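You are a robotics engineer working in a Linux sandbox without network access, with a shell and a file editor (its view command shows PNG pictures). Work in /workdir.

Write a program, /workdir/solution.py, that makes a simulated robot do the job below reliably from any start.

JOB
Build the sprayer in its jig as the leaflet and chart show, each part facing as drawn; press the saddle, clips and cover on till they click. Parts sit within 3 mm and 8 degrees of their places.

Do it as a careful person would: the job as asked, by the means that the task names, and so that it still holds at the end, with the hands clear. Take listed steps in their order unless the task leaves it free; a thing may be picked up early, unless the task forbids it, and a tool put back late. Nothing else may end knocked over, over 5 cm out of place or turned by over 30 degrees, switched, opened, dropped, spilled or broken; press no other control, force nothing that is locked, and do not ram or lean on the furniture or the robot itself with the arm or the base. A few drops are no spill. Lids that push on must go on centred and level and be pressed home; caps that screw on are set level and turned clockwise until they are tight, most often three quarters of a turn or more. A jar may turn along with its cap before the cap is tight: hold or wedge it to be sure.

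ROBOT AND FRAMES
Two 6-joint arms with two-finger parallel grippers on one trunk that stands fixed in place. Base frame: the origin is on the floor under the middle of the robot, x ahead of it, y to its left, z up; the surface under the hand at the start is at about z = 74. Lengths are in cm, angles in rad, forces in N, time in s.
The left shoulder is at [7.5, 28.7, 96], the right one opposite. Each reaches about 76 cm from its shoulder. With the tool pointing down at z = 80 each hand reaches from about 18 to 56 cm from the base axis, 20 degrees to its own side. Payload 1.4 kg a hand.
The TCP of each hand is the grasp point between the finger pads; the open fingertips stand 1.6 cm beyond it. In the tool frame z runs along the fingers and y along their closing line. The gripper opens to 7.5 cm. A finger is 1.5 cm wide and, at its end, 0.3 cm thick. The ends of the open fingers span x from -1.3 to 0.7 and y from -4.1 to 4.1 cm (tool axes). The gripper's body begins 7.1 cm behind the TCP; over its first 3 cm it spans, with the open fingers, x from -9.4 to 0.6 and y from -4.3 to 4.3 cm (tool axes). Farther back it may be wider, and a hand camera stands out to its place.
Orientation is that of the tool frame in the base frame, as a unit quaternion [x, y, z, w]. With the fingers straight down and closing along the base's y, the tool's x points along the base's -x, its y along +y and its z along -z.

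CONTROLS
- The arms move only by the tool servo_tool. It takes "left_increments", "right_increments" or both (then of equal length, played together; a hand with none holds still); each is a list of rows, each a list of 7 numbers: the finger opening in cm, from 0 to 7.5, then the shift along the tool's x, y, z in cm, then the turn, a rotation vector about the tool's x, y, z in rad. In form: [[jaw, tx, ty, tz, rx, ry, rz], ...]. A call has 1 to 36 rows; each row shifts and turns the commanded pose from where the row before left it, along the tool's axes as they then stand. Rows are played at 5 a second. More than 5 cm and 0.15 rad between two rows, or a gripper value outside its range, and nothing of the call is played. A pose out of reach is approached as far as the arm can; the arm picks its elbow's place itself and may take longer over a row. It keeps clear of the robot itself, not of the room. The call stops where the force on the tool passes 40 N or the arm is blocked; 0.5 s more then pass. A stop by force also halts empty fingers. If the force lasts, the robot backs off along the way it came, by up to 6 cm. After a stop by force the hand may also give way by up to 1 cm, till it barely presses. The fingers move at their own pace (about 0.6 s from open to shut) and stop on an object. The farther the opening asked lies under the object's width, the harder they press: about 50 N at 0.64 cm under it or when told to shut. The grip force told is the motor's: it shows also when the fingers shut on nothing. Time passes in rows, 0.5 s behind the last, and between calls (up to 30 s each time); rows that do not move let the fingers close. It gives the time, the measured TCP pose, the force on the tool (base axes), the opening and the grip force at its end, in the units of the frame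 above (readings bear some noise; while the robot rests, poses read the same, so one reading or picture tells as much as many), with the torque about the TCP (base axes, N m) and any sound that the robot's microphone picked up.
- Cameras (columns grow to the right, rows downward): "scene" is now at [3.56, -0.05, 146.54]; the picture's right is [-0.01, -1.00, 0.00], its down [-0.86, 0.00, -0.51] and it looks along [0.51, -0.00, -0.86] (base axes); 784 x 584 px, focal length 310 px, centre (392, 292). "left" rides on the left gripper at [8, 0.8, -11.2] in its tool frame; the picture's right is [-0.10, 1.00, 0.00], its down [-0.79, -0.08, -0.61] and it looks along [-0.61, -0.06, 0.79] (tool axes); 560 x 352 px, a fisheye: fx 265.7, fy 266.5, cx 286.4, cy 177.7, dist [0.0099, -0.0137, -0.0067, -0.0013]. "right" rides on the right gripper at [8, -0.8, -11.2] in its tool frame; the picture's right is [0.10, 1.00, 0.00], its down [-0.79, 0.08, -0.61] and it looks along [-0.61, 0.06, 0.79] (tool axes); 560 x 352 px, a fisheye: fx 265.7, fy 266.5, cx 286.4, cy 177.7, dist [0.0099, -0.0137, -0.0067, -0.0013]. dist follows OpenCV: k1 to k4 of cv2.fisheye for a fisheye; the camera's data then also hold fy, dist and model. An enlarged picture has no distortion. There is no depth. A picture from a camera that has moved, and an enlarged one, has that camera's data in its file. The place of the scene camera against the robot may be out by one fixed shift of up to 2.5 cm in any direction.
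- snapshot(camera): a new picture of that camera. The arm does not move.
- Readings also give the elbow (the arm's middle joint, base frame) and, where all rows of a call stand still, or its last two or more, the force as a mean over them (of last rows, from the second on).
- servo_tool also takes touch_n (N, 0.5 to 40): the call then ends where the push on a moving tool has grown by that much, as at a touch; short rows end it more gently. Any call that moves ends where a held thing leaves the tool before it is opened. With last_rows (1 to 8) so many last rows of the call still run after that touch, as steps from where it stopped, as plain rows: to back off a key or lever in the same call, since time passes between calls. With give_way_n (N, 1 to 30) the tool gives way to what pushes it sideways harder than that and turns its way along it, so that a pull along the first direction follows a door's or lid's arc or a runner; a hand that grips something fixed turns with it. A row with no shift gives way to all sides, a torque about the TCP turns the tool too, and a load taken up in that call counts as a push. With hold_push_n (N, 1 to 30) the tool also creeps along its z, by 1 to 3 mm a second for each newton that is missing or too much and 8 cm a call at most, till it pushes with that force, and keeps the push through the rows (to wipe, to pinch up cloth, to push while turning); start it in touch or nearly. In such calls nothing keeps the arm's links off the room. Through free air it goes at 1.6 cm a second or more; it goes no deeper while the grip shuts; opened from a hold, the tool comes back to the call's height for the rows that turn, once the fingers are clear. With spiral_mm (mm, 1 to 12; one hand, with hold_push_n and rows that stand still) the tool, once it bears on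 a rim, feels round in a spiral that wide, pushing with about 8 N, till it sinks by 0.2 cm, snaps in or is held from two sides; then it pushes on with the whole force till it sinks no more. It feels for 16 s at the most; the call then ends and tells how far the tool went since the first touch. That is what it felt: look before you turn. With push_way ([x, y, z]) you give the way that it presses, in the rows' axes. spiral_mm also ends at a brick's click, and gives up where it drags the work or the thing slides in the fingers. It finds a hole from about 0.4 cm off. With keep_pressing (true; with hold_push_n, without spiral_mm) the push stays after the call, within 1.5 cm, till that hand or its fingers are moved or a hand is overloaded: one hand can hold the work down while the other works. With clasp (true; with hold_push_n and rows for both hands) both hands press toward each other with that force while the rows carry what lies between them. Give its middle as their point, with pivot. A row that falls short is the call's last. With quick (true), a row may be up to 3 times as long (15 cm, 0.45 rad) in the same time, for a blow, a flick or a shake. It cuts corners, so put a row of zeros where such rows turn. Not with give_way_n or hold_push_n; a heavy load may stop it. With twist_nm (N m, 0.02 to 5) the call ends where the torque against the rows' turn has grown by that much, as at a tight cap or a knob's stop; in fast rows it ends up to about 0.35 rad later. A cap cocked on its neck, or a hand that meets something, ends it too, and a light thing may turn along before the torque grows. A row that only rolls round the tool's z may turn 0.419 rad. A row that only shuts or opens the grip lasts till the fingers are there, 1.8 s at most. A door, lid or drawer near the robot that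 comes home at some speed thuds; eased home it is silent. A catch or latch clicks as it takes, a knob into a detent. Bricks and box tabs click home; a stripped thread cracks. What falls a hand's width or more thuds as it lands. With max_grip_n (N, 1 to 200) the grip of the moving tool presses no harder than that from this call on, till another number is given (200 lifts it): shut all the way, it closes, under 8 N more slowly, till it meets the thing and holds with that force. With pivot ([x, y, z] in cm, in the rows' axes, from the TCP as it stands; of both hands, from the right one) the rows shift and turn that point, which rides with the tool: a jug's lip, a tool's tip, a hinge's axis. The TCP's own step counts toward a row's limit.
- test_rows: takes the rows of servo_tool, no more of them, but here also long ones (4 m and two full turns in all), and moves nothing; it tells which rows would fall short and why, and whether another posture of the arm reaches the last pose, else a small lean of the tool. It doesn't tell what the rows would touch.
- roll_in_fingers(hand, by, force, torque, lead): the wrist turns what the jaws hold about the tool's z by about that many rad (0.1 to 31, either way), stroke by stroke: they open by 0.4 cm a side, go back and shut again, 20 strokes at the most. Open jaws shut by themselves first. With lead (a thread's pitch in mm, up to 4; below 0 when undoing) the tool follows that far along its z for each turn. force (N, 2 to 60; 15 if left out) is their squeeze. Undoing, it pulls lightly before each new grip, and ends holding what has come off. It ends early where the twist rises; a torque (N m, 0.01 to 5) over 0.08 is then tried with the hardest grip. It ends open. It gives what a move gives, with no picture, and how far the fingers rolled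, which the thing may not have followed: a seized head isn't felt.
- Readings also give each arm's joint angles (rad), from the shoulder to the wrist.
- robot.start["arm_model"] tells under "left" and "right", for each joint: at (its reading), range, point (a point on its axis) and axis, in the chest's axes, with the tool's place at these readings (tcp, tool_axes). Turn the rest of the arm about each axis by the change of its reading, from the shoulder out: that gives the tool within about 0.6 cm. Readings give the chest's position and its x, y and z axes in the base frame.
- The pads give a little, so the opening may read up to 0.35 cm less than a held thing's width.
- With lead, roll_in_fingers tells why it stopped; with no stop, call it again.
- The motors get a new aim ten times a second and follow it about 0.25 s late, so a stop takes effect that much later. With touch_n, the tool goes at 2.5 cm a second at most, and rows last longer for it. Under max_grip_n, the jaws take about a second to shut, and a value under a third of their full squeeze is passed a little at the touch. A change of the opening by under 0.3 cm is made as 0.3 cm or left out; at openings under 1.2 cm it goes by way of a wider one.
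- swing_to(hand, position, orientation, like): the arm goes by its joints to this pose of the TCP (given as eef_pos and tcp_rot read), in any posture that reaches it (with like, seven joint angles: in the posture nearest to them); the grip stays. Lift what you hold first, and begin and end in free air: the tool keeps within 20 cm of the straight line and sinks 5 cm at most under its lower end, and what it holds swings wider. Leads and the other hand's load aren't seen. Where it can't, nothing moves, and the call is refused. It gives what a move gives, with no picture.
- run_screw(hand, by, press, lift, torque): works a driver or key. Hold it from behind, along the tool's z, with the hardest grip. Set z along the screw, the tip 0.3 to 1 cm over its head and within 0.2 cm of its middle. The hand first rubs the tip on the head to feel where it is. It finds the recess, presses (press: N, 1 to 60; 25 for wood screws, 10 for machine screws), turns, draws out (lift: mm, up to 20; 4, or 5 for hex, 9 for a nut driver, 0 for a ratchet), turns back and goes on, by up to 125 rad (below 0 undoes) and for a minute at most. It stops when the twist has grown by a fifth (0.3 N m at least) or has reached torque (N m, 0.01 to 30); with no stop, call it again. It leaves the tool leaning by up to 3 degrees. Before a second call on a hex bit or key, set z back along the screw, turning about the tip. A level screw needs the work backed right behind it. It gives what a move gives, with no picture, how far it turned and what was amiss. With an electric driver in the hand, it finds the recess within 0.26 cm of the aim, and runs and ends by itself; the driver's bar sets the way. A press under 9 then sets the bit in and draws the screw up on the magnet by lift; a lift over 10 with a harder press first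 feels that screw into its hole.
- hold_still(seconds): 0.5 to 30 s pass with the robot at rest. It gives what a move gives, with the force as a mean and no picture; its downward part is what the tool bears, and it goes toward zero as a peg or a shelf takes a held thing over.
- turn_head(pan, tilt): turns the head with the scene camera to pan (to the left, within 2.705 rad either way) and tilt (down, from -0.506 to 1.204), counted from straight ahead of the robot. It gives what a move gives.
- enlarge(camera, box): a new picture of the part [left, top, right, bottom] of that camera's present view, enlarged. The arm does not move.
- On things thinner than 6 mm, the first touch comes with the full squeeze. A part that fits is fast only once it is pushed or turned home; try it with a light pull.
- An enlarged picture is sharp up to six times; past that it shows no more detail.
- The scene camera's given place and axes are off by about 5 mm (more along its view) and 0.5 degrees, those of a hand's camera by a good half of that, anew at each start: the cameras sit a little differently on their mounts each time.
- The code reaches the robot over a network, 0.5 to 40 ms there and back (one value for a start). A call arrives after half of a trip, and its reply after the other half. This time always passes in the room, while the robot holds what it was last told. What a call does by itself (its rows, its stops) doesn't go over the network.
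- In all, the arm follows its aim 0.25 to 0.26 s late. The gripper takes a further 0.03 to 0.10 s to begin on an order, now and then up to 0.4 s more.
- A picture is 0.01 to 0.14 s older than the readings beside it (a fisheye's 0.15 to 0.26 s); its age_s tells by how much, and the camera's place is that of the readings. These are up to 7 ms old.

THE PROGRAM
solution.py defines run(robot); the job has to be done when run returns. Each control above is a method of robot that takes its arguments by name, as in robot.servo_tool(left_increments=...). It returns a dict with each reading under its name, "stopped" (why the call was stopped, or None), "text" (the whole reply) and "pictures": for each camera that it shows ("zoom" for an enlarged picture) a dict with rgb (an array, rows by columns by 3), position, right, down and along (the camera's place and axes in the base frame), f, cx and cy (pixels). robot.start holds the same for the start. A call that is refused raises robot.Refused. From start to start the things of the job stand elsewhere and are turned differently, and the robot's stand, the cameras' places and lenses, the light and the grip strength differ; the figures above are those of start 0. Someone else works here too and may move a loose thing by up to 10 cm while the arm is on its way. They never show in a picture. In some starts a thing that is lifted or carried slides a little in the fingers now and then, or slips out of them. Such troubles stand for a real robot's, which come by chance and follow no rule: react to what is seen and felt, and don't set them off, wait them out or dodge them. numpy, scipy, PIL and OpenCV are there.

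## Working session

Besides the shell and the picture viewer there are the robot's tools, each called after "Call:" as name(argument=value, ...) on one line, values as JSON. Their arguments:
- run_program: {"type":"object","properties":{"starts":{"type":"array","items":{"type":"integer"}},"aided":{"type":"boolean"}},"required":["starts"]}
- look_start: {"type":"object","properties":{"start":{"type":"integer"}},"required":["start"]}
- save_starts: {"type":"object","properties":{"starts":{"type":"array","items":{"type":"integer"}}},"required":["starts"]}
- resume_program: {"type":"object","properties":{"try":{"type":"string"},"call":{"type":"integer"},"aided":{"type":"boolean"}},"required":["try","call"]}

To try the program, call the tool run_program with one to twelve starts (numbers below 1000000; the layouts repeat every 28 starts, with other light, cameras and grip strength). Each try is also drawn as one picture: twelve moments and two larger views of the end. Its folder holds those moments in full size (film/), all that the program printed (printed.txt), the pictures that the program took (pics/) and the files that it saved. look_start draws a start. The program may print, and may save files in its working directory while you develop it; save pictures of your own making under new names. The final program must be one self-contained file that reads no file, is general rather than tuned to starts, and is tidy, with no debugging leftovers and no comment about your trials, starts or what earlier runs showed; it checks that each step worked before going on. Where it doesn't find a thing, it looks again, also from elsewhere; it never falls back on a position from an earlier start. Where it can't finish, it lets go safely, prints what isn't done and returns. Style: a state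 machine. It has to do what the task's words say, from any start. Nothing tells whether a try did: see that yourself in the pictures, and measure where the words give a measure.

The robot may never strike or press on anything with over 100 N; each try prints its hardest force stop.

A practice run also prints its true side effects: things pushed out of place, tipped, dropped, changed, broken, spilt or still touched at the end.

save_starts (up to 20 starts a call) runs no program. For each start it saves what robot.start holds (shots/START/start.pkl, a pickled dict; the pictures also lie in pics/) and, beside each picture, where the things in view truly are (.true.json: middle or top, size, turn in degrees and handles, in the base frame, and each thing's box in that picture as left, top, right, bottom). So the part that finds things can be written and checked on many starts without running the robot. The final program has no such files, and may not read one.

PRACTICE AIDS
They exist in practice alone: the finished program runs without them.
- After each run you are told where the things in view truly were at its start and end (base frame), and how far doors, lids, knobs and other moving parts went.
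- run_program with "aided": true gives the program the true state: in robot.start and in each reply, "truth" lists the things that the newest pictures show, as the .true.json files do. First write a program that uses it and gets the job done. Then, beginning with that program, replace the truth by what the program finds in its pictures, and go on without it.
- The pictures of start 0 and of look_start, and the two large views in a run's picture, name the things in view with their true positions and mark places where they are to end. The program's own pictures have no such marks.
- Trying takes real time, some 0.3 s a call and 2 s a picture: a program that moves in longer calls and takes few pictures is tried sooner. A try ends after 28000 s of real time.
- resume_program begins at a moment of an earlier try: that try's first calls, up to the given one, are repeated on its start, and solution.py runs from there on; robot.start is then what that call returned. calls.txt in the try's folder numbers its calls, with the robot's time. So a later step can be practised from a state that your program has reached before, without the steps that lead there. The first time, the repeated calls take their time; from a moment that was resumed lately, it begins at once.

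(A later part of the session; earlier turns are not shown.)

View /workdir/runs/004_start0/pics/004_scene.png

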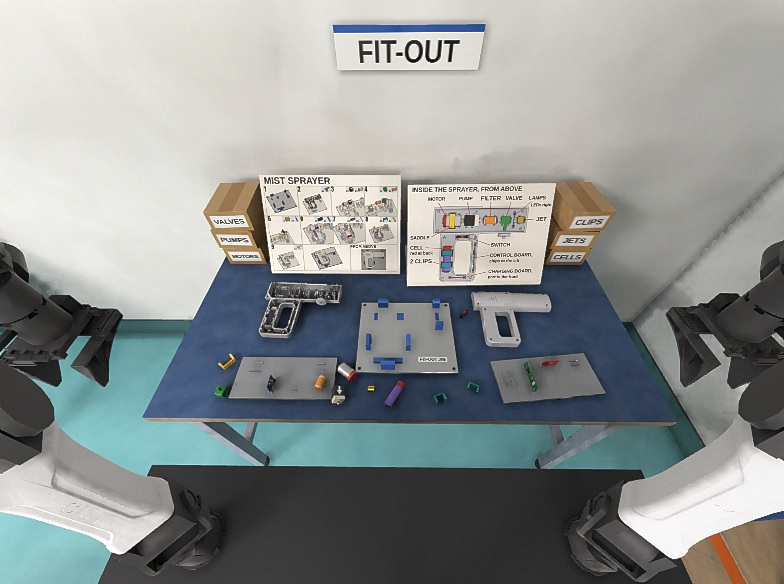

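View /workdir/runs/004_start0/pics/005_zoom.png

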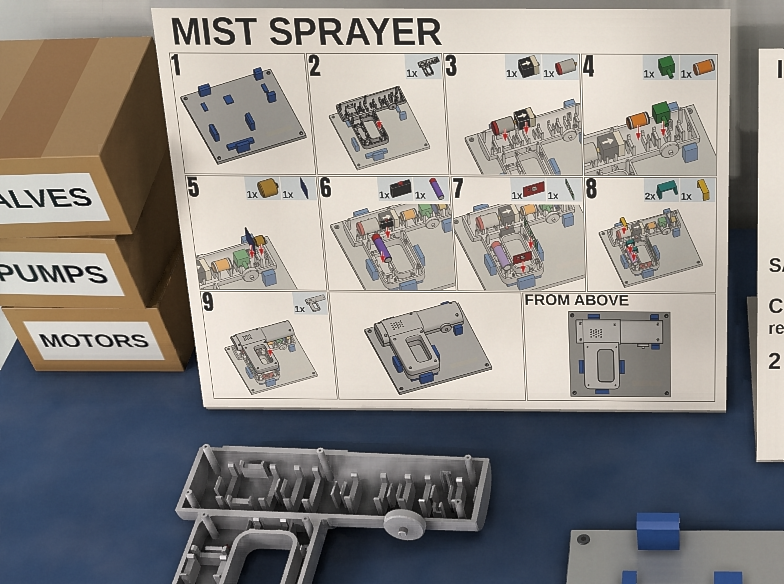

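View /workdir/runs/004_start0/pics/006_zoom.png

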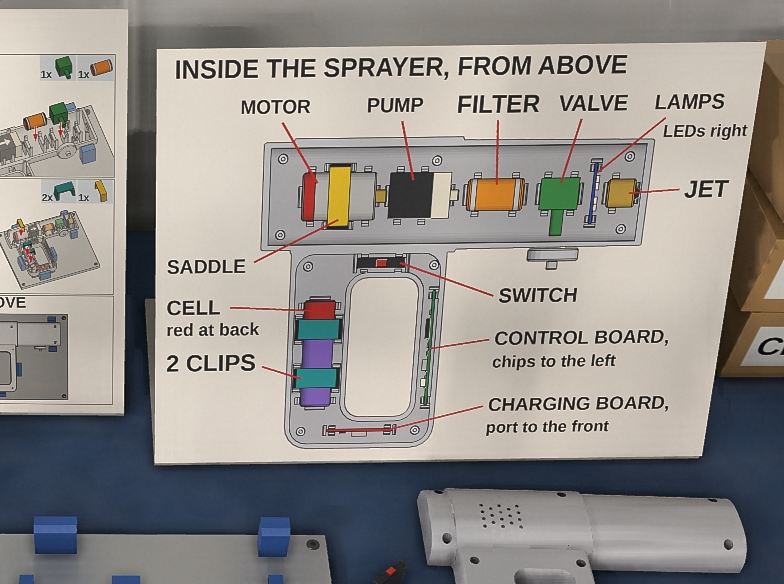

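View /workdir/runs/004_start0/film.png

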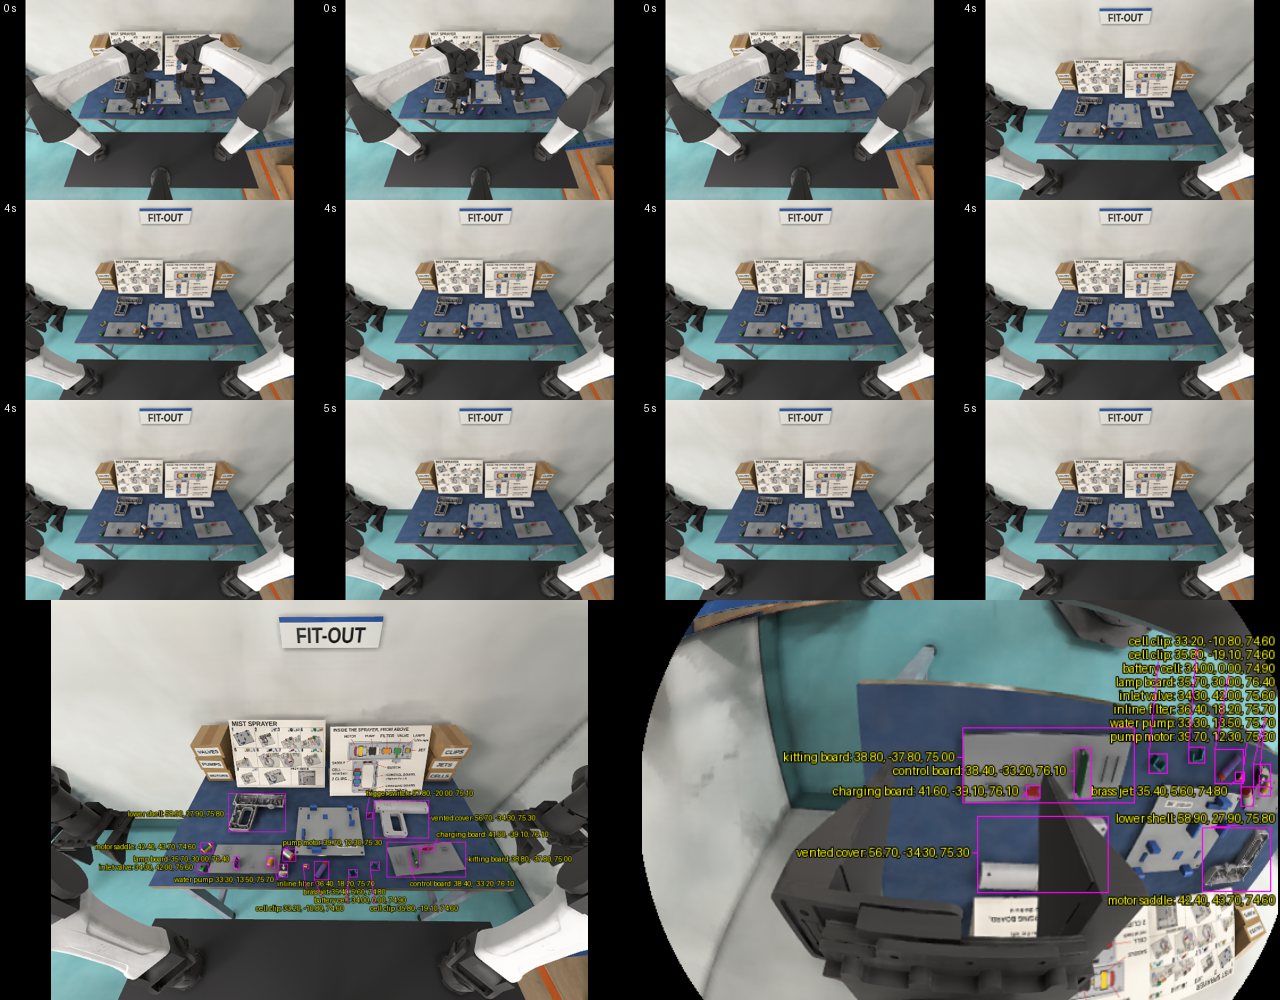

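View /workdir/runs/004_start0/pics/009_zoom.png

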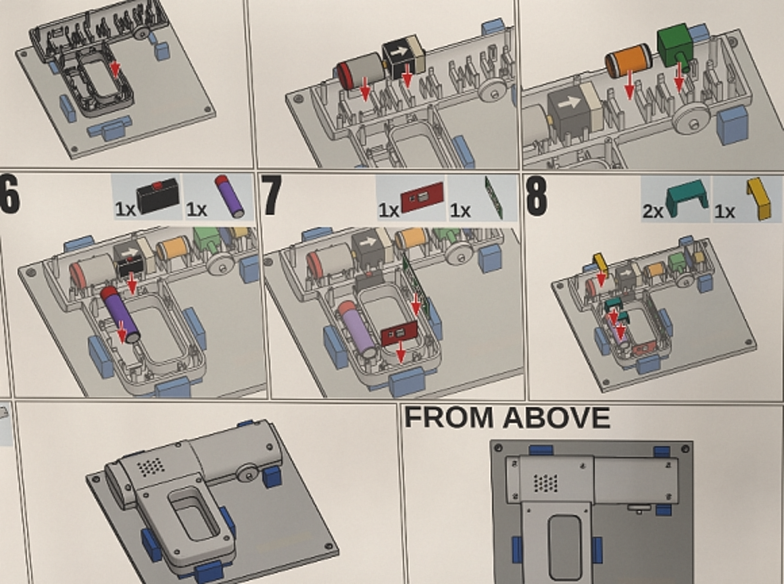

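View /workdir/runs/004_start0/pics/021_zoom.png

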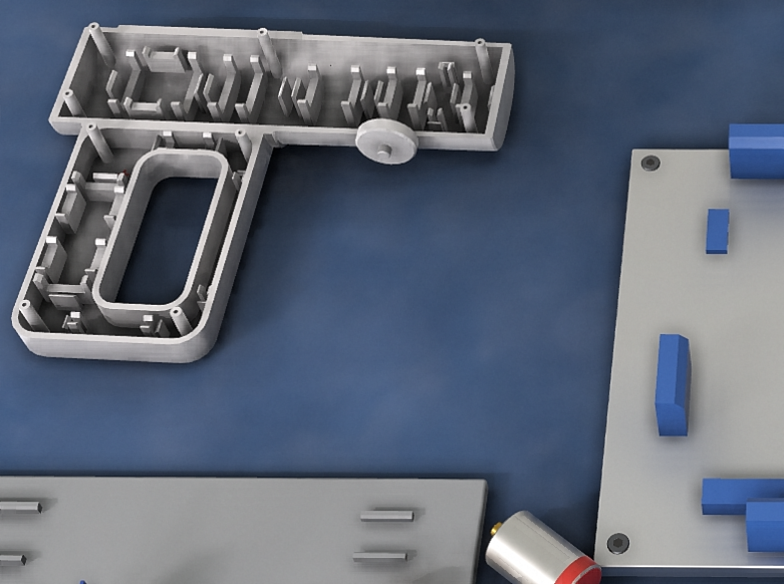

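View /workdir/runs/004_start0/pics/022_zoom.png

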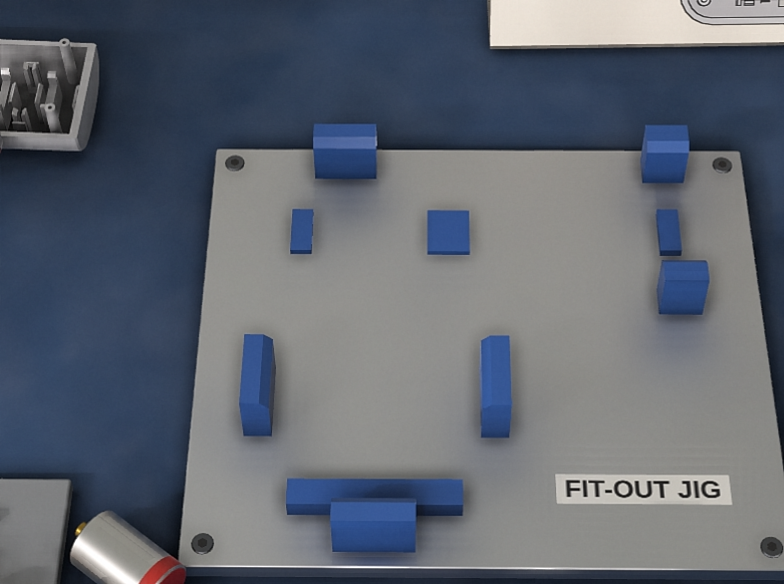

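View /workdir/runs/004_start0/pics/016_zoom.png

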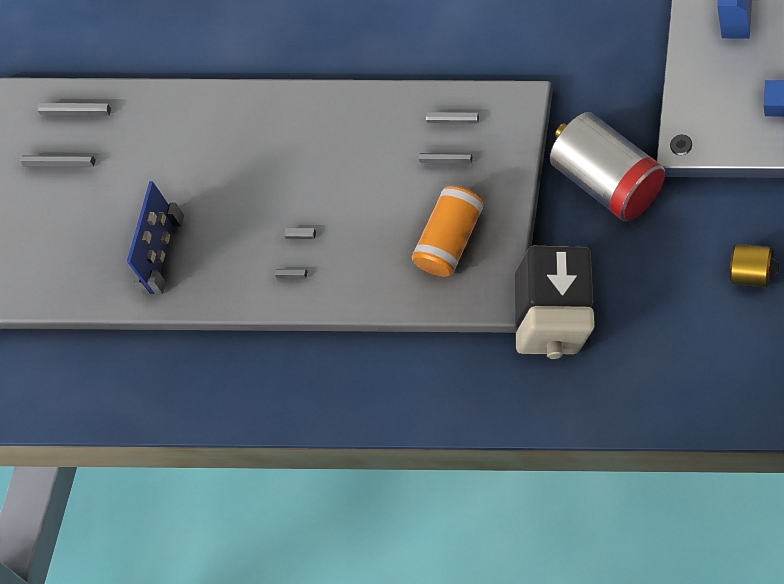

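View /workdir/runs/004_start0/pics/018_zoom.png

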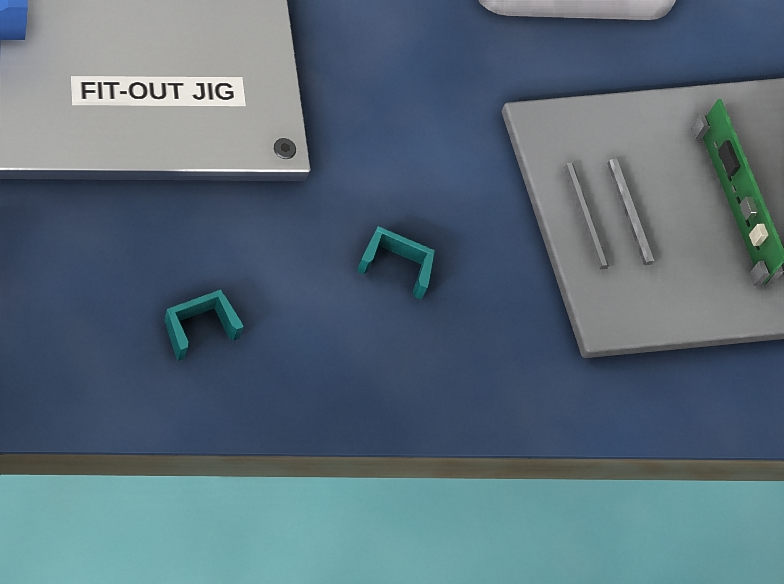

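```bash
cd /workdir; python3 -c "
import json,collections
D=collections.defaultdict(list)
for s in range(20):
    seen=set()
    for c in ('scene','left','right'):
        for t in json.load(open(f'shots/{s}/pics/000_{c}.true.json'))['things']:
            k=(t['name'],tuple(t['centre']))
            if k in seen: continue
            seen.add(k); D[t['name']].append((s,t))
for n,L in D.items():
    print(n,L[0][1]['size'], set(k for s,t in L for k in t.keys()))
    print('  '+' | '.join('%d: %.0f %.0f %.1f y%d t%d'%(s,*t['centre'],t['yaw'],t['tilt']) for s,t in L))
"
```

```text
lower shell [22.2, 18.5, 4.1] {'size', 'yaw', 'centre', 'foot_top_z', 'name', 'tilt', 'box'}
  0: 59 28 75.8 y-93 t2 | 1: 55 32 75.8 y-89 t2 | 2: 62 35 75.8 y-95 t2 | 3: 56 20 75.8 y-97 t2 | 4: 63 36 75.8 y-98 t2 | 5: 59 24 75.8 y-90 t2 | 6: 53 30 75.8 y-90 t2 | 7: 57 41 75.8 y-92 t2 | 8: 56 38 75.8 y-87 t2 | 9: 62 40 75.8 y-99 t2 | 10: 60 35 75.8 y-99 t2 | 11: 71 32 75.8 y-84 t2 | 12: 63 32 75.8 y-91 t2 | 13: 58 34 75.8 y-88 t2 | 14: 57 41 75.8 y-89 t2 | 15: 70 25 75.8 y-93 t2 | 16: 66 30 75.8 y-90 t2 | 17: 51 27 75.8 y-90 t2 | 18: 67 39 75.8 y-99 t2 | 19: 56 42 75.8 y-105 t2
pump motor [4.8, 2.6, 2.6] {'size', 'yaw', 'centre', 'foot_top_z', 'name', 'tilt', 'box'}
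  0: 40 12 75.3 y53 t0 | 1: 46 49 75.3 y149 t0 | 2: 46 53 75.3 y-138 t0 | 3: 50 42 75.3 y25 t0 | 4: 45 50 76.1 y-85 t0 | 5: 46 20 75.3 y-156 t0 | 6: 32 18 76.1 y140 t0 | 7: 43 24 75.9 y90 t16 | 8: 33 18 75.3 y-105 t0 | 9: 45 29 76.1 y-57 t0 | 10: 34 13 75.3 y162 t0 | 11: 43 13 75.3 y-114 t0 | 12: 46 53 75.8 y-115 t15 | 13: 34 48 75.3 y104 t0 | 14: 38 26 75.3 y-165 t135 | 15: 41 39 75.3 y-107 t0 | 16: 50 42 75.8 y-112 t13 | 17: 29 40 76.1 y115 t0 | 18: 48 30 76.1 y-67 t0 | 19: 40 50 76.1 y-94 t0
water pump [4.0, 2.6, 2.6] {'size', 'yaw', 'centre', 'foot_top_z', 'name', 'tilt', 'box'}
  0: 33 14 75.7 y-171 t22 | 1: 56 14 76.3 y-67 t0 | 2: 61 14 76.3 y-102 t0 | 3: 28 -9 75.3 y-134 t0 | 4: 35 43 75.3 y-90 t0 | 5: 41 12 76.3 y-163 t0 | 6: 33 8 75.8 y124 t18 | 7: 33 18 75.3 y-173 t0 | 8: 58 22 75.9 y-109 t21 | 9: 36 42 75.3 y-7 t0 | 10: 62 13 76.3 y-81 t0 | 11: 53 34 76.1 y125 t0 | 12: 38 5 75.3 y-97 t0 | 13: 67 5 75.3 y141 t0 | 14: 50 19 76.3 y36 t0 | 15: 44 -3 75.3 y163 t0 | 16: 73 7 75.9 y41 t19 | 17: 43 2 76.3 y168 t0 | 18: 59 10 76.3 y-56 t0 | 19: 46 12 76.3 y31 t0
inline filter [3.2, 1.8, 1.8] {'size', 'yaw', 'centre', 'foot_top_z', 'name', 'tilt', 'box'}
  0: 36 18 75.7 y-15 t0 | 1: 49 -2 75.9 y55 t0 | 2: 57 -3 75.9 y-108 t0 | 3: 64 -6 74.9 y-103 t0 | 4: 52 -1 75.9 y-26 t0 | 5: 36 -5 74.9 y103 t0 | 6: 47 -2 75.9 y52 t0 | 7: 34 11 74.9 y-63 t0 | 8: 54 13 75.9 y-108 t0 | 9: 37 51 74.9 y-84 t0 | 10: 47 51 74.9 y-13 t0 | 11: 52 16 75.6 y-88 t34 | 12: 41 16 74.9 y132 t0 | 13: 45 8 75.9 y-51 t0 | 14: 35 8 74.9 y47 t0 | 15: 43 25 75.4 y166 t22 | 16: 45 48 74.9 y67 t0 | 17: 37 25 75.7 y-148 t0 | 18: 38 2 74.9 y63 t0 | 19: 67 22 74.9 y57 t0
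inlet valve [2.2, 3.3, 2.1] {'size', 'yaw', 'centre', 'foot_top_z', 'name', 'tilt', 'box'}
  0: 34 42 75.6 y-11 t90 | 1: 47 18 75.0 y177 t0 | 2: 46 33 75.8 y32 t0 | 3: 38 33 75.5 y-8 t29 | 4: 48 56 75.0 y-163 t0 | 5: 34 49 75.0 y77 t0 | 6: 40 48 75.0 y0 t0 | 7: 36 55 75.0 y-9 t0 | 8: 36 55 75.0 y-167 t0 | 9: 34 30 75.0 y-148 t0 | 10: 38 55 75.0 y13 t0 | 11: 50 49 75.0 y-107 t0 | 12: 45 21 75.0 y-68 t0 | 13: 44 46 75.0 y27 t0 | 14: 28 40 75.0 y-32 t0 | 15: 65 2 76.0 y-89 t0 | 16: 53 20 75.8 y-110 t0 | 17: 28 9 75.0 y140 t0 | 18: 46 58 75.0 y-39 t0 | 19: 32 21 75.0 y18 t0
lamp board [0.2, 3.4, 3.2] {'size', 'yaw', 'centre', 'foot_top_z', 'name', 'tilt', 'box'}
  0: 36 30 76.4 y-90 t0 | 1: 36 35 76.4 y-90 t0 | 2: 40 34 76.4 y-87 t0 | 3: 29 30 76.4 y-86 t0 | 4: 41 40 76.4 y-90 t0 | 5: 36 35 76.4 y-90 t0 | 6: 32 31 76.4 y-91 t0 | 7: 36 40 76.4 y-89 t0 | 8: 36 41 76.4 y-91 t0 | 9: 41 44 76.4 y-91 t0 | 10: 35 34 76.4 y-88 t0 | 11: 46 35 76.4 y-90 t0 | 12: 42 42 76.4 y-92 t0 | 13: 37 32 76.4 y-89 t0 | 14: 36 45 76.4 y-90 t0 | 15: 46 32 76.4 y-88 t0 | 16: 46 30 76.4 y-90 t0 | 17: 30 34 76.4 y-99 t0 | 18: 41 40 76.4 y-90 t0 | 19: 34 40 76.4 y-91 t0
brass jet [1.9, 1.6, 1.6] {'size', 'yaw', 'centre', 'foot_top_z', 'name', 'tilt', 'box'}
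  0: 35 6 74.8 y-95 t0 | 1: 49 7 75.8 y59 t0 | 2: 40 2 74.8 y-85 t0 | 3: 28 33 75.6 y-21 t0 | 4: 43 57 74.8 y17 t0 | 5: 34 -11 74.8 y-50 t0 | 6: 62 11 74.8 y-2 t0 | 7: 48 13 75.8 y15 t0 | 8: 30 41 74.8 y-131 t0 | 9: 45 22 74.8 y-158 t0 | 10: 46 -1 75.8 y129 t0 | 11: 56 -1 75.8 y-39 t0 | 12: 66 52 74.8 y66 t0 | 13: 52 6 75.8 y-9 t0 | 14: 31 34 74.8 y140 t0 | 15: 43 1 74.8 y23 t0 | 16: 69 15 74.8 y54 t0 | 17: 48 11 74.8 y-57 t0 | 18: 36 34 74.8 y127 t133 | 19: 38 36 75.6 y-90 t0
battery cell [1.8, 6.5, 1.8] {'size', 'yaw', 'centre', 'foot_top_z', 'name', 'tilt', 'box'}
  0: 34 0 74.9 y-122 t0 | 1: 33 3 74.9 y6 t0 | 2: 46 -3 75.9 y-76 t0 | 3: 45 -7 75.9 y-145 t0 | 4: 54 11 75.9 y-89 t0 | 5: 61 -1 75.9 y107 t0 | 6: 31 -10 74.9 y-68 t70 | 7: 66 -7 74.9 y38 t0 | 8: 33 -34 75.7 y101 t0 | 9: 46 -42 74.9 y98 t0 | 10: 62 2 75.9 y-134 t0 | 11: 44 4 74.9 y110 t0 | 12: 53 1 75.9 y-23 t0 | 13: 49 -3 75.9 y81 t0 | 14: 32 -34 75.3 y151 t8 | 15: 49 -19 74.9 y82 t0 | 16: 44 -13 74.9 y-115 t0 | 17: 30 -8 74.9 y175 t0 | 18: 59 3 75.9 y-59 t0 | 19: 34 13 74.9 y-115 t0
control board [0.5, 7.0, 2.6] {'size', 'yaw', 'centre', 'foot_top_z', 'name', 'tilt', 'box'}
  0: 38 -33 76.1 y-84 t0 | 1: 39 -26 76.1 y-88 t0 | 2: 43 -24 76.1 y-90 t0 | 3: 34 -31 76.1 y-90 t0 | 4: 42 -20 76.1 y-83 t0 | 5: 38 -24 76.1 y-90 t0 | 6: 33 -29 76.1 y-90 t0 | 7: 36 -16 76.1 y-86 t0 | 8: 38 -21 76.1 y-89 t0 | 9: 43 -19 76.1 y-91 t0 | 10: 40 -27 76.1 y-92 t0 | 11: 52 -29 76.1 y-93 t0 | 12: 44 -19 76.1 y-93 t0 | 13: 37 -23 76.1 y-81 t0 | 14: 38 -14 76.1 y-90 t0 | 15: 48 -29 76.1 y-90 t0 | 16: 48 -29 76.1 y-90 t0 | 17: 33 -29 76.1 y-90 t0 | 18: 43 -19 76.1 y-90 t0 | 19: 37 -21 76.1 y-82 t0
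charging board [4.0, 0.5, 2.6] {'size', 'yaw', 'centre', 'foot_top_z', 'name', 'tilt', 'box'}
  0: 42 -39 76.1 y-84 t0 | 1: 42 -32 76.1 y-88 t0 | 2: 46 -30 76.1 y-90 t0 | 3: 36 -37 76.1 y-90 t0 | 4: 45 -26 76.1 y-83 t0 | 5: 41 -30 76.1 y-90 t0 | 6: 36 -35 76.1 y-90 t0 | 7: 39 -22 76.1 y-86 t0 | 8: 40 -27 76.1 y-89 t0 | 9: 46 -25 76.1 y-91 t0 | 10: 42 -33 76.1 y-92 t0 | 11: 54 -35 76.1 y-93 t0 | 12: 47 -26 76.1 y-93 t0 | 13: 41 -29 76.1 y-81 t0 | 14: 41 -20 76.1 y-90 t0 | 15: 51 -35 76.1 y-90 t0 | 16: 51 -35 76.1 y-90 t0 | 17: 36 -35 76.1 y-90 t0 | 18: 46 -25 76.1 y-90 t0 | 19: 40 -27 76.1 y-82 t0
trigger switch [2.8, 0.6, 2.3] {'size', 'yaw', 'centre', 'foot_top_z', 'name', 'tilt', 'box'}
  0: 58 -20 75.1 y-51 t0 | 1: 36 -41 75.9 y-151 t0 | 2: 46 -17 75.9 y116 t0 | 3: 30 -54 75.1 y134 t0 | 4: 35 -26 74.3 y-110 t90 | 5: 30 -20 75.1 y-92 t0 | 6: 55 -50 75.1 y50 t0 | 7: 33 -2 75.1 y100 t0 | 8: 53 -9 75.1 y-144 t0 | 9: 37 -7 75.1 y-179 t0 | 10: 34 -33 75.9 y160 t0 | 11: 40 -11 75.1 y115 t0 | 12: 38 -16 75.5 y-3 t21 | 13: 42 -44 75.1 y147 t0 | 14: 61 -5 75.1 y-160 t0 | 15: 42 -18 75.1 y-163 t0 | 16: 55 -34 75.1 y115 t0 | 17: 37 -46 75.9 y-102 t0 | 18: 50 -7 75.7 y-100 t30 | 19: 58 -4 76.1 y173 t0
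motor saddle [1.2, 3.6, 2.0] {'size', 'yaw', 'centre', 'foot_top_z', 'name', 'tilt', 'box'}
  0: 42 44 74.6 y-127 t90 | 1: 33 15 74.6 y163 t90 | 2: 37 -8 74.6 y38 t90 | 3: 30 9 74.6 y171 t90 | 4: 49 36 75.0 y-52 t91 | 5: 30 29 74.6 y137 t90 | 6: 25 5 74.6 y-172 t90 | 7: 41 -4 75.6 y-144 t90 | 8: 42 2 75.6 y-178 t90 | 9: 72 16 74.6 y83 t90 | 10: 67 10 74.6 y-148 t90 | 11: 41 22 74.6 y10 t90 | 12: 64 17 75.6 y40 t90 | 13: 33 12 74.6 y-131 t90 | 14: 32 25 74.6 y120 t90 | 15: 57 -8 75.6 y-13 t90 | 16: 44 8 74.6 y128 t90 | 17: 48 -7 75.6 y62 t90 | 18: 63 17 75.6 y40 t90 | 19: 41 24 75.2 y-88 t92
cell clip [2.7, 1.2, 1.7] {'size', 'yaw', 'centre', 'foot_top_z', 'name', 'tilt', 'box'}
  0: 36 -19 74.6 y64 t90 | 0: 33 -11 74.6 y110 t90 | 1: 32 -10 74.6 y-127 t90 | 1: 30 -31 74.6 y-50 t90 | 2: 36 -35 74.6 y-5 t90 | 2: 54 -15 74.6 y-41 t90 | 3: 26 -35 74.6 y-113 t90 | 3: 56 -22 74.6 y49 t90 | 4: 39 -43 74.6 y71 t90 | 4: 44 -3 75.2 y-44 t93 | 5: 40 -51 74.6 y-135 t90 | 5: 38 -14 74.6 y-180 t90 | 6: 26 -34 75.1 y30 t91 | 6: 30 -16 74.6 y7 t90 | 7: 51 -11 74.6 y-131 t90 | 7: 36 -41 74.6 y-44 t90 | 8: 58 1 75.6 y175 t90 | 8: 35 -38 75.2 y-141 t71 | 9: 56 8 75.6 y147 t90 | 9: 37 -4 74.6 y-169 t90 | 10: 52 -24 74.6 y50 t90 | 10: 37 -14 74.6 y171 t90 | 11: 45 -12 74.6 y105 t90 | 11: 68 -16 74.6 y149 t90 | 12: 50 -33 75.0 y-92 t53 | 12: 40 -44 74.6 y144 t90 | 13: 55 -15 74.6 y63 t90 | 13: 34 -49 74.6 y-97 t90 | 14: 35 0 74.6 y-130 t90 | 14: 34 -7 75.4 y147 t90 | 15: 57 -55 74.6 y-147 t90 | 15: 40 -40 74.6 y-81 t90 | 16: 49 -54 74.6 y102 t90 | 16: 56 -6 75.6 y-88 t90 | 17: 32 -49 74.6 y169 t90 | 17: 28 -16 74.6 y74 t90 | 18: 35 -27 74.6 y-157 t90 | 18: 36 -3 74.6 y114 t90 | 19: 51 7 75.6 y-126 t90 | 19: 34 -3 74.6 y137 t90
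vented cover [22.2, 18.5, 2.7] {'size', 'yaw', 'centre', 'foot_top_z', 'name', 'tilt', 'box'}
  0: 57 -34 75.3 y-92 t0 | 1: 60 -22 75.3 y6 t0 | 2: 62 -34 75.3 y-82 t0 | 3: 54 -36 75.3 y-89 t0 | 4: 63 -26 75.3 y-83 t0 | 5: 60 -24 75.3 y-87 t0 | 6: 50 -34 75.3 y-88 t0 | 7: 55 -26 75.3 y-84 t0 | 8: 54 -28 75.3 y-89 t0 | 9: 61 -23 75.3 y-97 t0 | 10: 58 -40 75.3 y95 t0 | 11: 70 -41 75.3 y-92 t0 | 12: 62 -25 75.3 y-91 t0 | 13: 57 -33 75.3 y92 t0 | 14: 59 -22 75.3 y-71 t0 | 15: 69 -32 75.3 y-173 t0 | 16: 66 -34 75.3 y-90 t0 | 17: 52 -30 75.3 y-94 t0 | 18: 67 -21 75.3 y-88 t0 | 19: 59 -23 75.3 y-89 t0
kitting board [25.0, 11.0, 2.0] {'size', 'yaw', 'centre', 'foot_top_z', 'name', 'tilt', 'box'}
  0: 38 28 75.0 y-90 t0 | 1: 40 -30 75.0 y-88 t0 | 2: 43 -28 75.0 y-90 t0 | 3: 34 -35 75.0 y-90 t0 | 4: 43 38 75.0 y-90 t0 | 5: 38 -28 75.0 y-90 t0 | 6: 33 -34 75.0 y-90 t0 | 7: 38 38 75.0 y-89 t0 | 8: 38 -25 75.0 y-89 t0 | 9: 43 -24 75.0 y-91 t0 | 10: 38 31 75.0 y-88 t0 | 11: 48 32 75.0 y-90 t0 | 12: 44 -24 75.0 y-93 t0 | 13: 40 29 75.0 y-89 t0 | 14: 38 42 75.0 y-90 t0 | 15: 49 29 75.0 y-88 t0 | 16: 48 -34 75.0 y-90 t0 | 17: 33 -34 75.0 y-90 t0 | 18: 43 38 75.0 y-90 t0 | 19: 37 -26 75.0 y-82 t0
```

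```bash
mkdir -p /workdir/dev; cd /workdir/dev; cat > kin0.py <<'EOF'
import pickle,numpy as np
from scipy.spatial.transform import Rotation as R
np.set_printoptions(precision=3,suppress=True,linewidth=150)
for s in (0,1,11):
  d=pickle.load(open(f'../shots/{s}/start.pkl','rb'))
  print(d['chest position'],d['head pan, tilt'],d['pictures']['scene']['position'],d['pictures']['scene']['f'],d['pictures']['left']['f'],d['pictures']['left']['cx'],d['pictures']['left']['cy'],d['pictures']['left']['dist'])
  for h in('left','right'):
    m=d['arm_model'][h]
    P=np.array(m['point']);A=np.array(m['axis']);q=np.array(m['at'])
    q0=np.array([0,0,0,np.pi/2,np.pi/2,np.pi/2,0])
    Rm=np.eye(3);t=np.zeros(3)
    for i in range(7):
        if i==2: continue
        p=Rm@P[i]+t;a=Rm@A[i]
        if s==0: print(h,i,p,a)
        r=R.from_rotvec(a/np.linalg.norm(a)*(q0[i]-q[i])).as_matrix()
        Rm=r@Rm;t=r@(t-p)+p
    print(h,Rm@m['tcp']+t,(Rm@np.array(m['tool_axes']).T).T.ravel())
    p=d['pictures'][h];Rt=R.from_quat(d[h+'_tcp_rot']).as_matrix()
    print('  cam',Rt.T@(p['position']-d[h+'_eef_pos']),Rt.T@p['right'],Rt.T@p['along'])
EOF
python3 kin0.py
python3 -c "
from PIL import Image
W=Image.new('RGB',(5*320,4*200))
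for s in range(20):
    im=Image.open(f'../shots/{s}/pics/000_scene.png').crop((152,110,632,410)).resize((320,200))
    W.paste(im,((s%5)*320,(s//5)*200))
W.save('/tmp/a.png')"
```

```text
[-0.01, 0.0, 95.99] [-0.005, 1.04] [  3.56  -0.05 146.54] 309.9 265.7 286.4 177.7 [ 0.01  -0.014 -0.007 -0.001]
left 0 [ 6.   30.   -4.09] [ 0.  0. -1.]
left 1 [ 8.005 29.995  0.   ] [-0.  1.  0.]
left 3 [ 8.007 29.996 26.397] [-0.  1.  0.]
left 4 [32.504 29.996 32.399] [-0.  1.  0.]
left 5 [36.451 29.995 24.997] [ 1.  0. -0.]
left 6 [32.501 29.998 21.469] [ 0. -0.  1.]
left [28.098 30.003  8.366] [-1.  0.  0.  0.  1.  0. -0.  0. -1.]
  cam [  7.942   0.726 -11.182] [-0.096  0.995  0.   ] [-0.611 -0.059  0.79 ]
right 0 [  6.   -30.    -4.09] [0. 0. 1.]
right 1 [  7.998 -29.995   0.   ] [-0.  1.  0.]
right 3 [  8.004 -29.996  26.399] [-0.  1.  0.]
right 4 [ 32.497 -29.991  32.398] [-0.  1.  0.]
right 5 [ 36.444 -29.999  25.005] [-1. -0. -0.]
right 6 [ 32.496 -30.003  21.468] [-0. -0. -1.]
right [ 28.096 -29.998   8.37 ] [-1.  0.  0. -0.  1. -0. -0. -0. -1.]
  cam [  8.017  -0.76  -11.182] [0.098 0.995 0.   ] [-0.609  0.06   0.791]
[-0.01, 0.0, 95.99] [0.007, 1.028] [  3.66   0.06 146.64] 333.6 265.7 286.4 177.7 [ 0.01  -0.014 -0.007 -0.001]
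left [28.102 29.997  8.375] [-1.  0. -0.  0.  1. -0.  0. -0. -1.]
  cam [  8.09    0.921 -11.178] [-0.099  0.995 -0.   ] [-0.608 -0.06   0.791]
right [ 28.102 -30.001   8.369] [-1. -0. -0. -0.  1. -0.  0.  0. -1.]
  cam [  7.938  -0.791 -11.153] [ 0.095  0.996 -0.   ] [-0.609  0.058  0.791]
[0.0, -0.01, 96.0] [0.206, 0.867] [  4.78   1.97 148.08] 372.2 265.7 286.4 177.7 [ 0.01  -0.014 -0.007 -0.001]
left [28.102 29.999  8.367] [-1. -0. -0. -0.  1.  0.  0.  0. -1.]
  cam [  8.008   0.933 -11.188] [-0.097  0.995 -0.   ] [-0.61  -0.059  0.79 ]
right [ 28.097 -29.998   8.364] [-1. -0.  0. -0.  1. -0. -0. -0. -1.]
  cam [  8.006  -0.865 -11.16 ] [ 0.098  0.995 -0.001] [-0.609  0.061  0.791]
```

View /tmp/a.png

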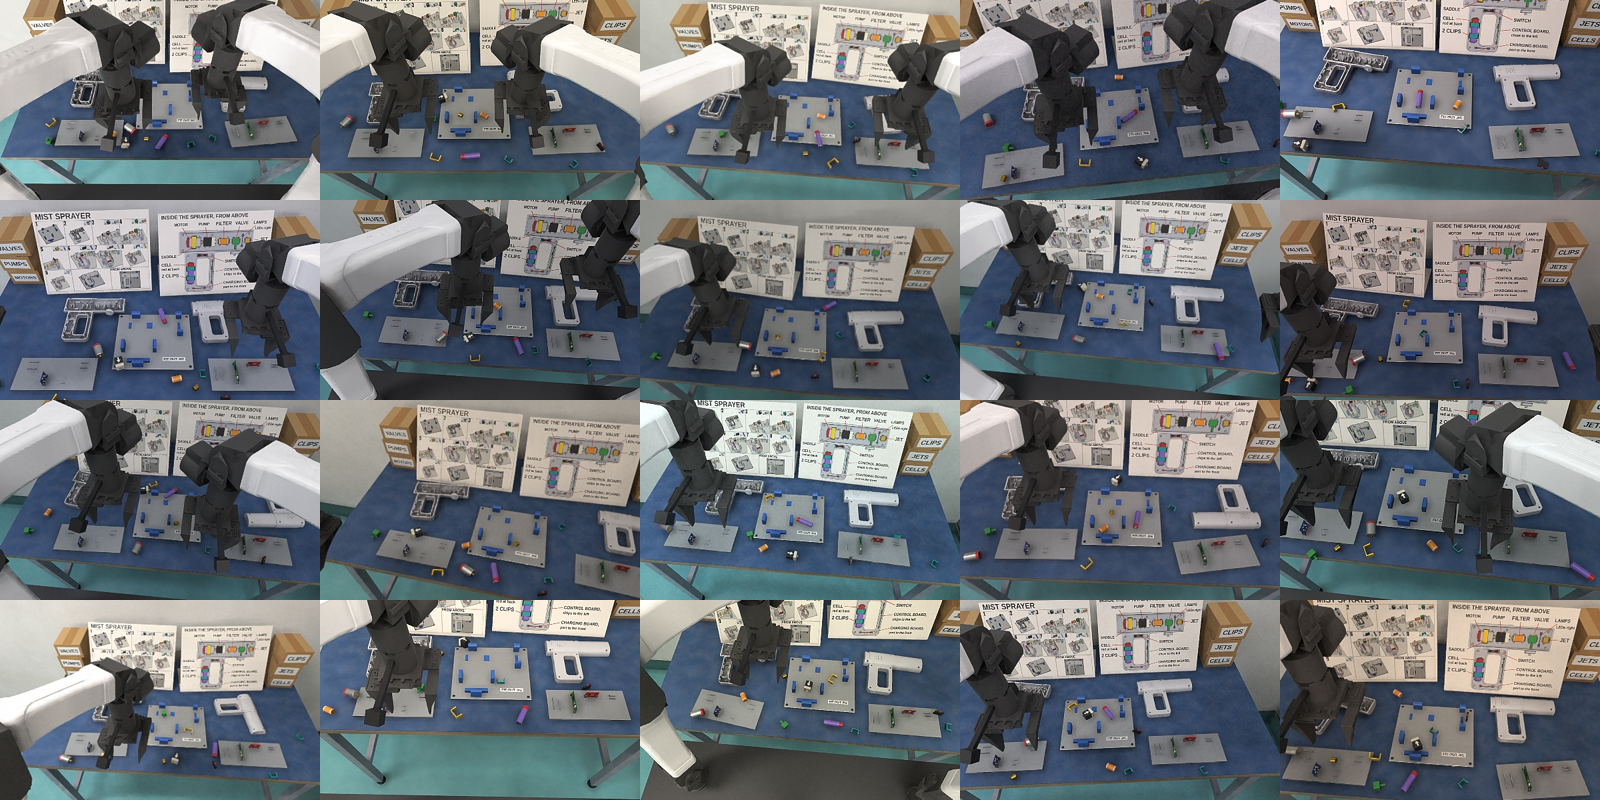

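```bash
cd /workdir/dev; cat > kin.py <<'EOF'
import numpy as np, math
from scipy.spatial.transform import Rotation as Rot
np.set_printoptions(precision=3,suppress=True,linewidth=170)
def pose(R=None,p=None):
    T=np.eye(4)
    if R is not None: T[:3,:3]=R
    if p is not None: T[:3,3]=p
    return T
def rx(a): c,s=math.cos(a),math.sin(a); return np.array([[1,0,0],[0,c,-s],[0,s,c]])
def ry(a): c,s=math.cos(a),math.sin(a); return np.array([[c,0,s],[0,1,0],[-s,0,c]])
def rz(a): c,s=math.cos(a),math.sin(a); return np.array([[c,-s,0],[s,c,0],[0,0,1]])
def inv(T):
    o=np.eye(4);o[:3,:3]=T[:3,:3].T;o[:3,3]=-T[:3,:3].T@T[:3,3];return o
DOWN=np.diag([-1.,1,-1])
SIDE={'left':1,'right':-1}
LO=np.array([-2.58309,-1.53589,0.03491,-1.53589,0.03491,-2.05949]);HI=np.array([3.01942,2.05949,3.05433,1.53589,3.10669,2.05949])
UP,FORE,BEND=26.4,math.hypot(24.5,6),math.atan2(6,24.5)
def fk(h,q):
    s=SIDE[h]
    R1=rz(-s*q[0]);p=np.array([6,30*s,96.])+R1@[2,0,0]
    R=R1@ry(q[1]);p=p+R@[0,0,UP]
    R=R@ry(q[2]-np.pi/2);p=p+R@[24.5,0,6]
    R=R@ry(q[3]-np.pi/2);p=p+R@[0,0,-7.4]
    R=R@rx(s*(q[4]-np.pi/2))@rz(s*q[5])
    return pose(R@DOWN,p+R@[-4.4,0,-16.63])
def ik(h,T):
    s=SIDE[h];R=T[:3,:3]@DOWN
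    W=T[:3,3]-R@[-4.4,0,-16.63]-[6,30*s,96]
    a=math.atan2(W[1],W[0]);M=rz(-a)@R
    b=math.asin(-M[1,2]);pitch=math.atan2(M[0,2],M[2,2]);c=math.atan2(M[1,0],M[1,1])
    r=math.hypot(W[0],W[1])-2+7.4*math.sin(pitch);z=W[2]+7.4*math.cos(pitch)
    d=math.hypot(r,z);slack=UP+FORE-d
    k=math.acos(np.clip((d*d-UP*UP-FORE*FORE)/(2*UP*FORE),-1,1))
    q2=math.atan2(r,z)-math.atan2(FORE*math.sin(k),UP+FORE*math.cos(k));q3=k+BEND
    q=np.array([-s*a,q2,q3,pitch+np.pi-q2-q3,np.pi/2+s*b,s*c])
    return q,slack,min((q-LO).min(),(HI-q).min())
if __name__=='__main__':
    import pickle
    for s in range(0,20,3):
        d=pickle.load(open(f'../shots/{s}/start.pkl','rb'))
        for h in SIDE:
            q=np.array(d[h+'_joint angles'])[[0,1,3,4,5,6]]
            T=fk(h,q);print(T[:3,3]-d[h+'_eef_pos'],(Rot.from_matrix(T[:3,:3])*Rot.from_quat(d[h+'_tcp_rot']).inv()).as_rotvec(),np.abs(ik(h,T)[0]-q).max())
EOF
python3 kin.py
cd ..; cat > solution.py <<'EOF'
import numpy as np, json
from scipy.spatial.transform import Rotation as R
def run(robot):
    s=robot.start
    def rows(h,P):
        d=np.array(P)-np.array(s[h+'_eef_pos'])
        Rm=R.from_quat(s[h+'_tcp_rot']).as_matrix()
        return [[7.5,*(Rm.T@d/12),0,0,0]]*12
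    r=robot.servo_tool(left_increments=rows('left',[24,58,100]),right_increments=rows('right',[24,-58,100]))
    r=robot.turn_head(pan=0,tilt=1.0)
    r=robot.snapshot(camera='scene')
    json.dump(r['truth'],open('truth.json','w'))
    p=r['pictures']['scene']
    def proj(P):
        d=np.array(P)-p['position']
        return p['cx']+p['f']*d@p['right']/(d@p['along']),p['cy']+p['f']*d@p['down']/(d@p['along'])
    def zoom(P,w):
        u,v=proj(P)
        r=robot.enlarge(camera='scene',box=[int(u-w),int(v-w*.75),int(u+w),int(v+w*.75)])
    for y in (36,0,-36):
        zoom([47,y,74],p['f']*0.36)
EOF
```

```text
[ 0.006  0.012 -0.01 ] [ 0. -0.  0.] 6.661338147750939e-16
[ 0.026  0.02  -0.029] [-0.     0.001  0.   ] 6.661338147750939e-16
[ 0.    -0.03  -0.011] [ 0.001 -0.001  0.   ] 6.661338147750939e-16
[ 0.     0.045 -0.038] [-0.002  0.     0.001] 6.661338147750939e-16
[-0.017  0.033  0.022] [ 0.001 -0.     0.   ] 4.440892098500626e-16
[ 0.013  0.031 -0.008] [ 0.002 -0.     0.   ] 2.220446049250313e-16
[-0.013 -0.006 -0.045] [ 0.001  0.001 -0.002] 9.71445146547012e-17
[-0.003 -0.002 -0.006] [-0.     0.001  0.   ] 6.661338147750939e-16
[ 0.001 -0.019  0.009] [-0.001 -0.001 -0.001] 6.661338147750939e-16
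[-0.008 -0.057  0.029] [ 0.    -0.002  0.   ] 6.661338147750939e-16
[ 0.005  0.04  -0.024] [0.001 0.003 0.   ] 6.661338147750939e-16
[ 0.03   0.019 -0.006] [ 0.001 -0.001 -0.   ] 8.881784197001252e-16
[-0.004  0.007 -0.005] [0.001 0.002 0.   ] 6.661338147750939e-16
[0.008 0.041 0.008] [ 0.002 -0.001  0.002] 4.163336342344337e-16
```

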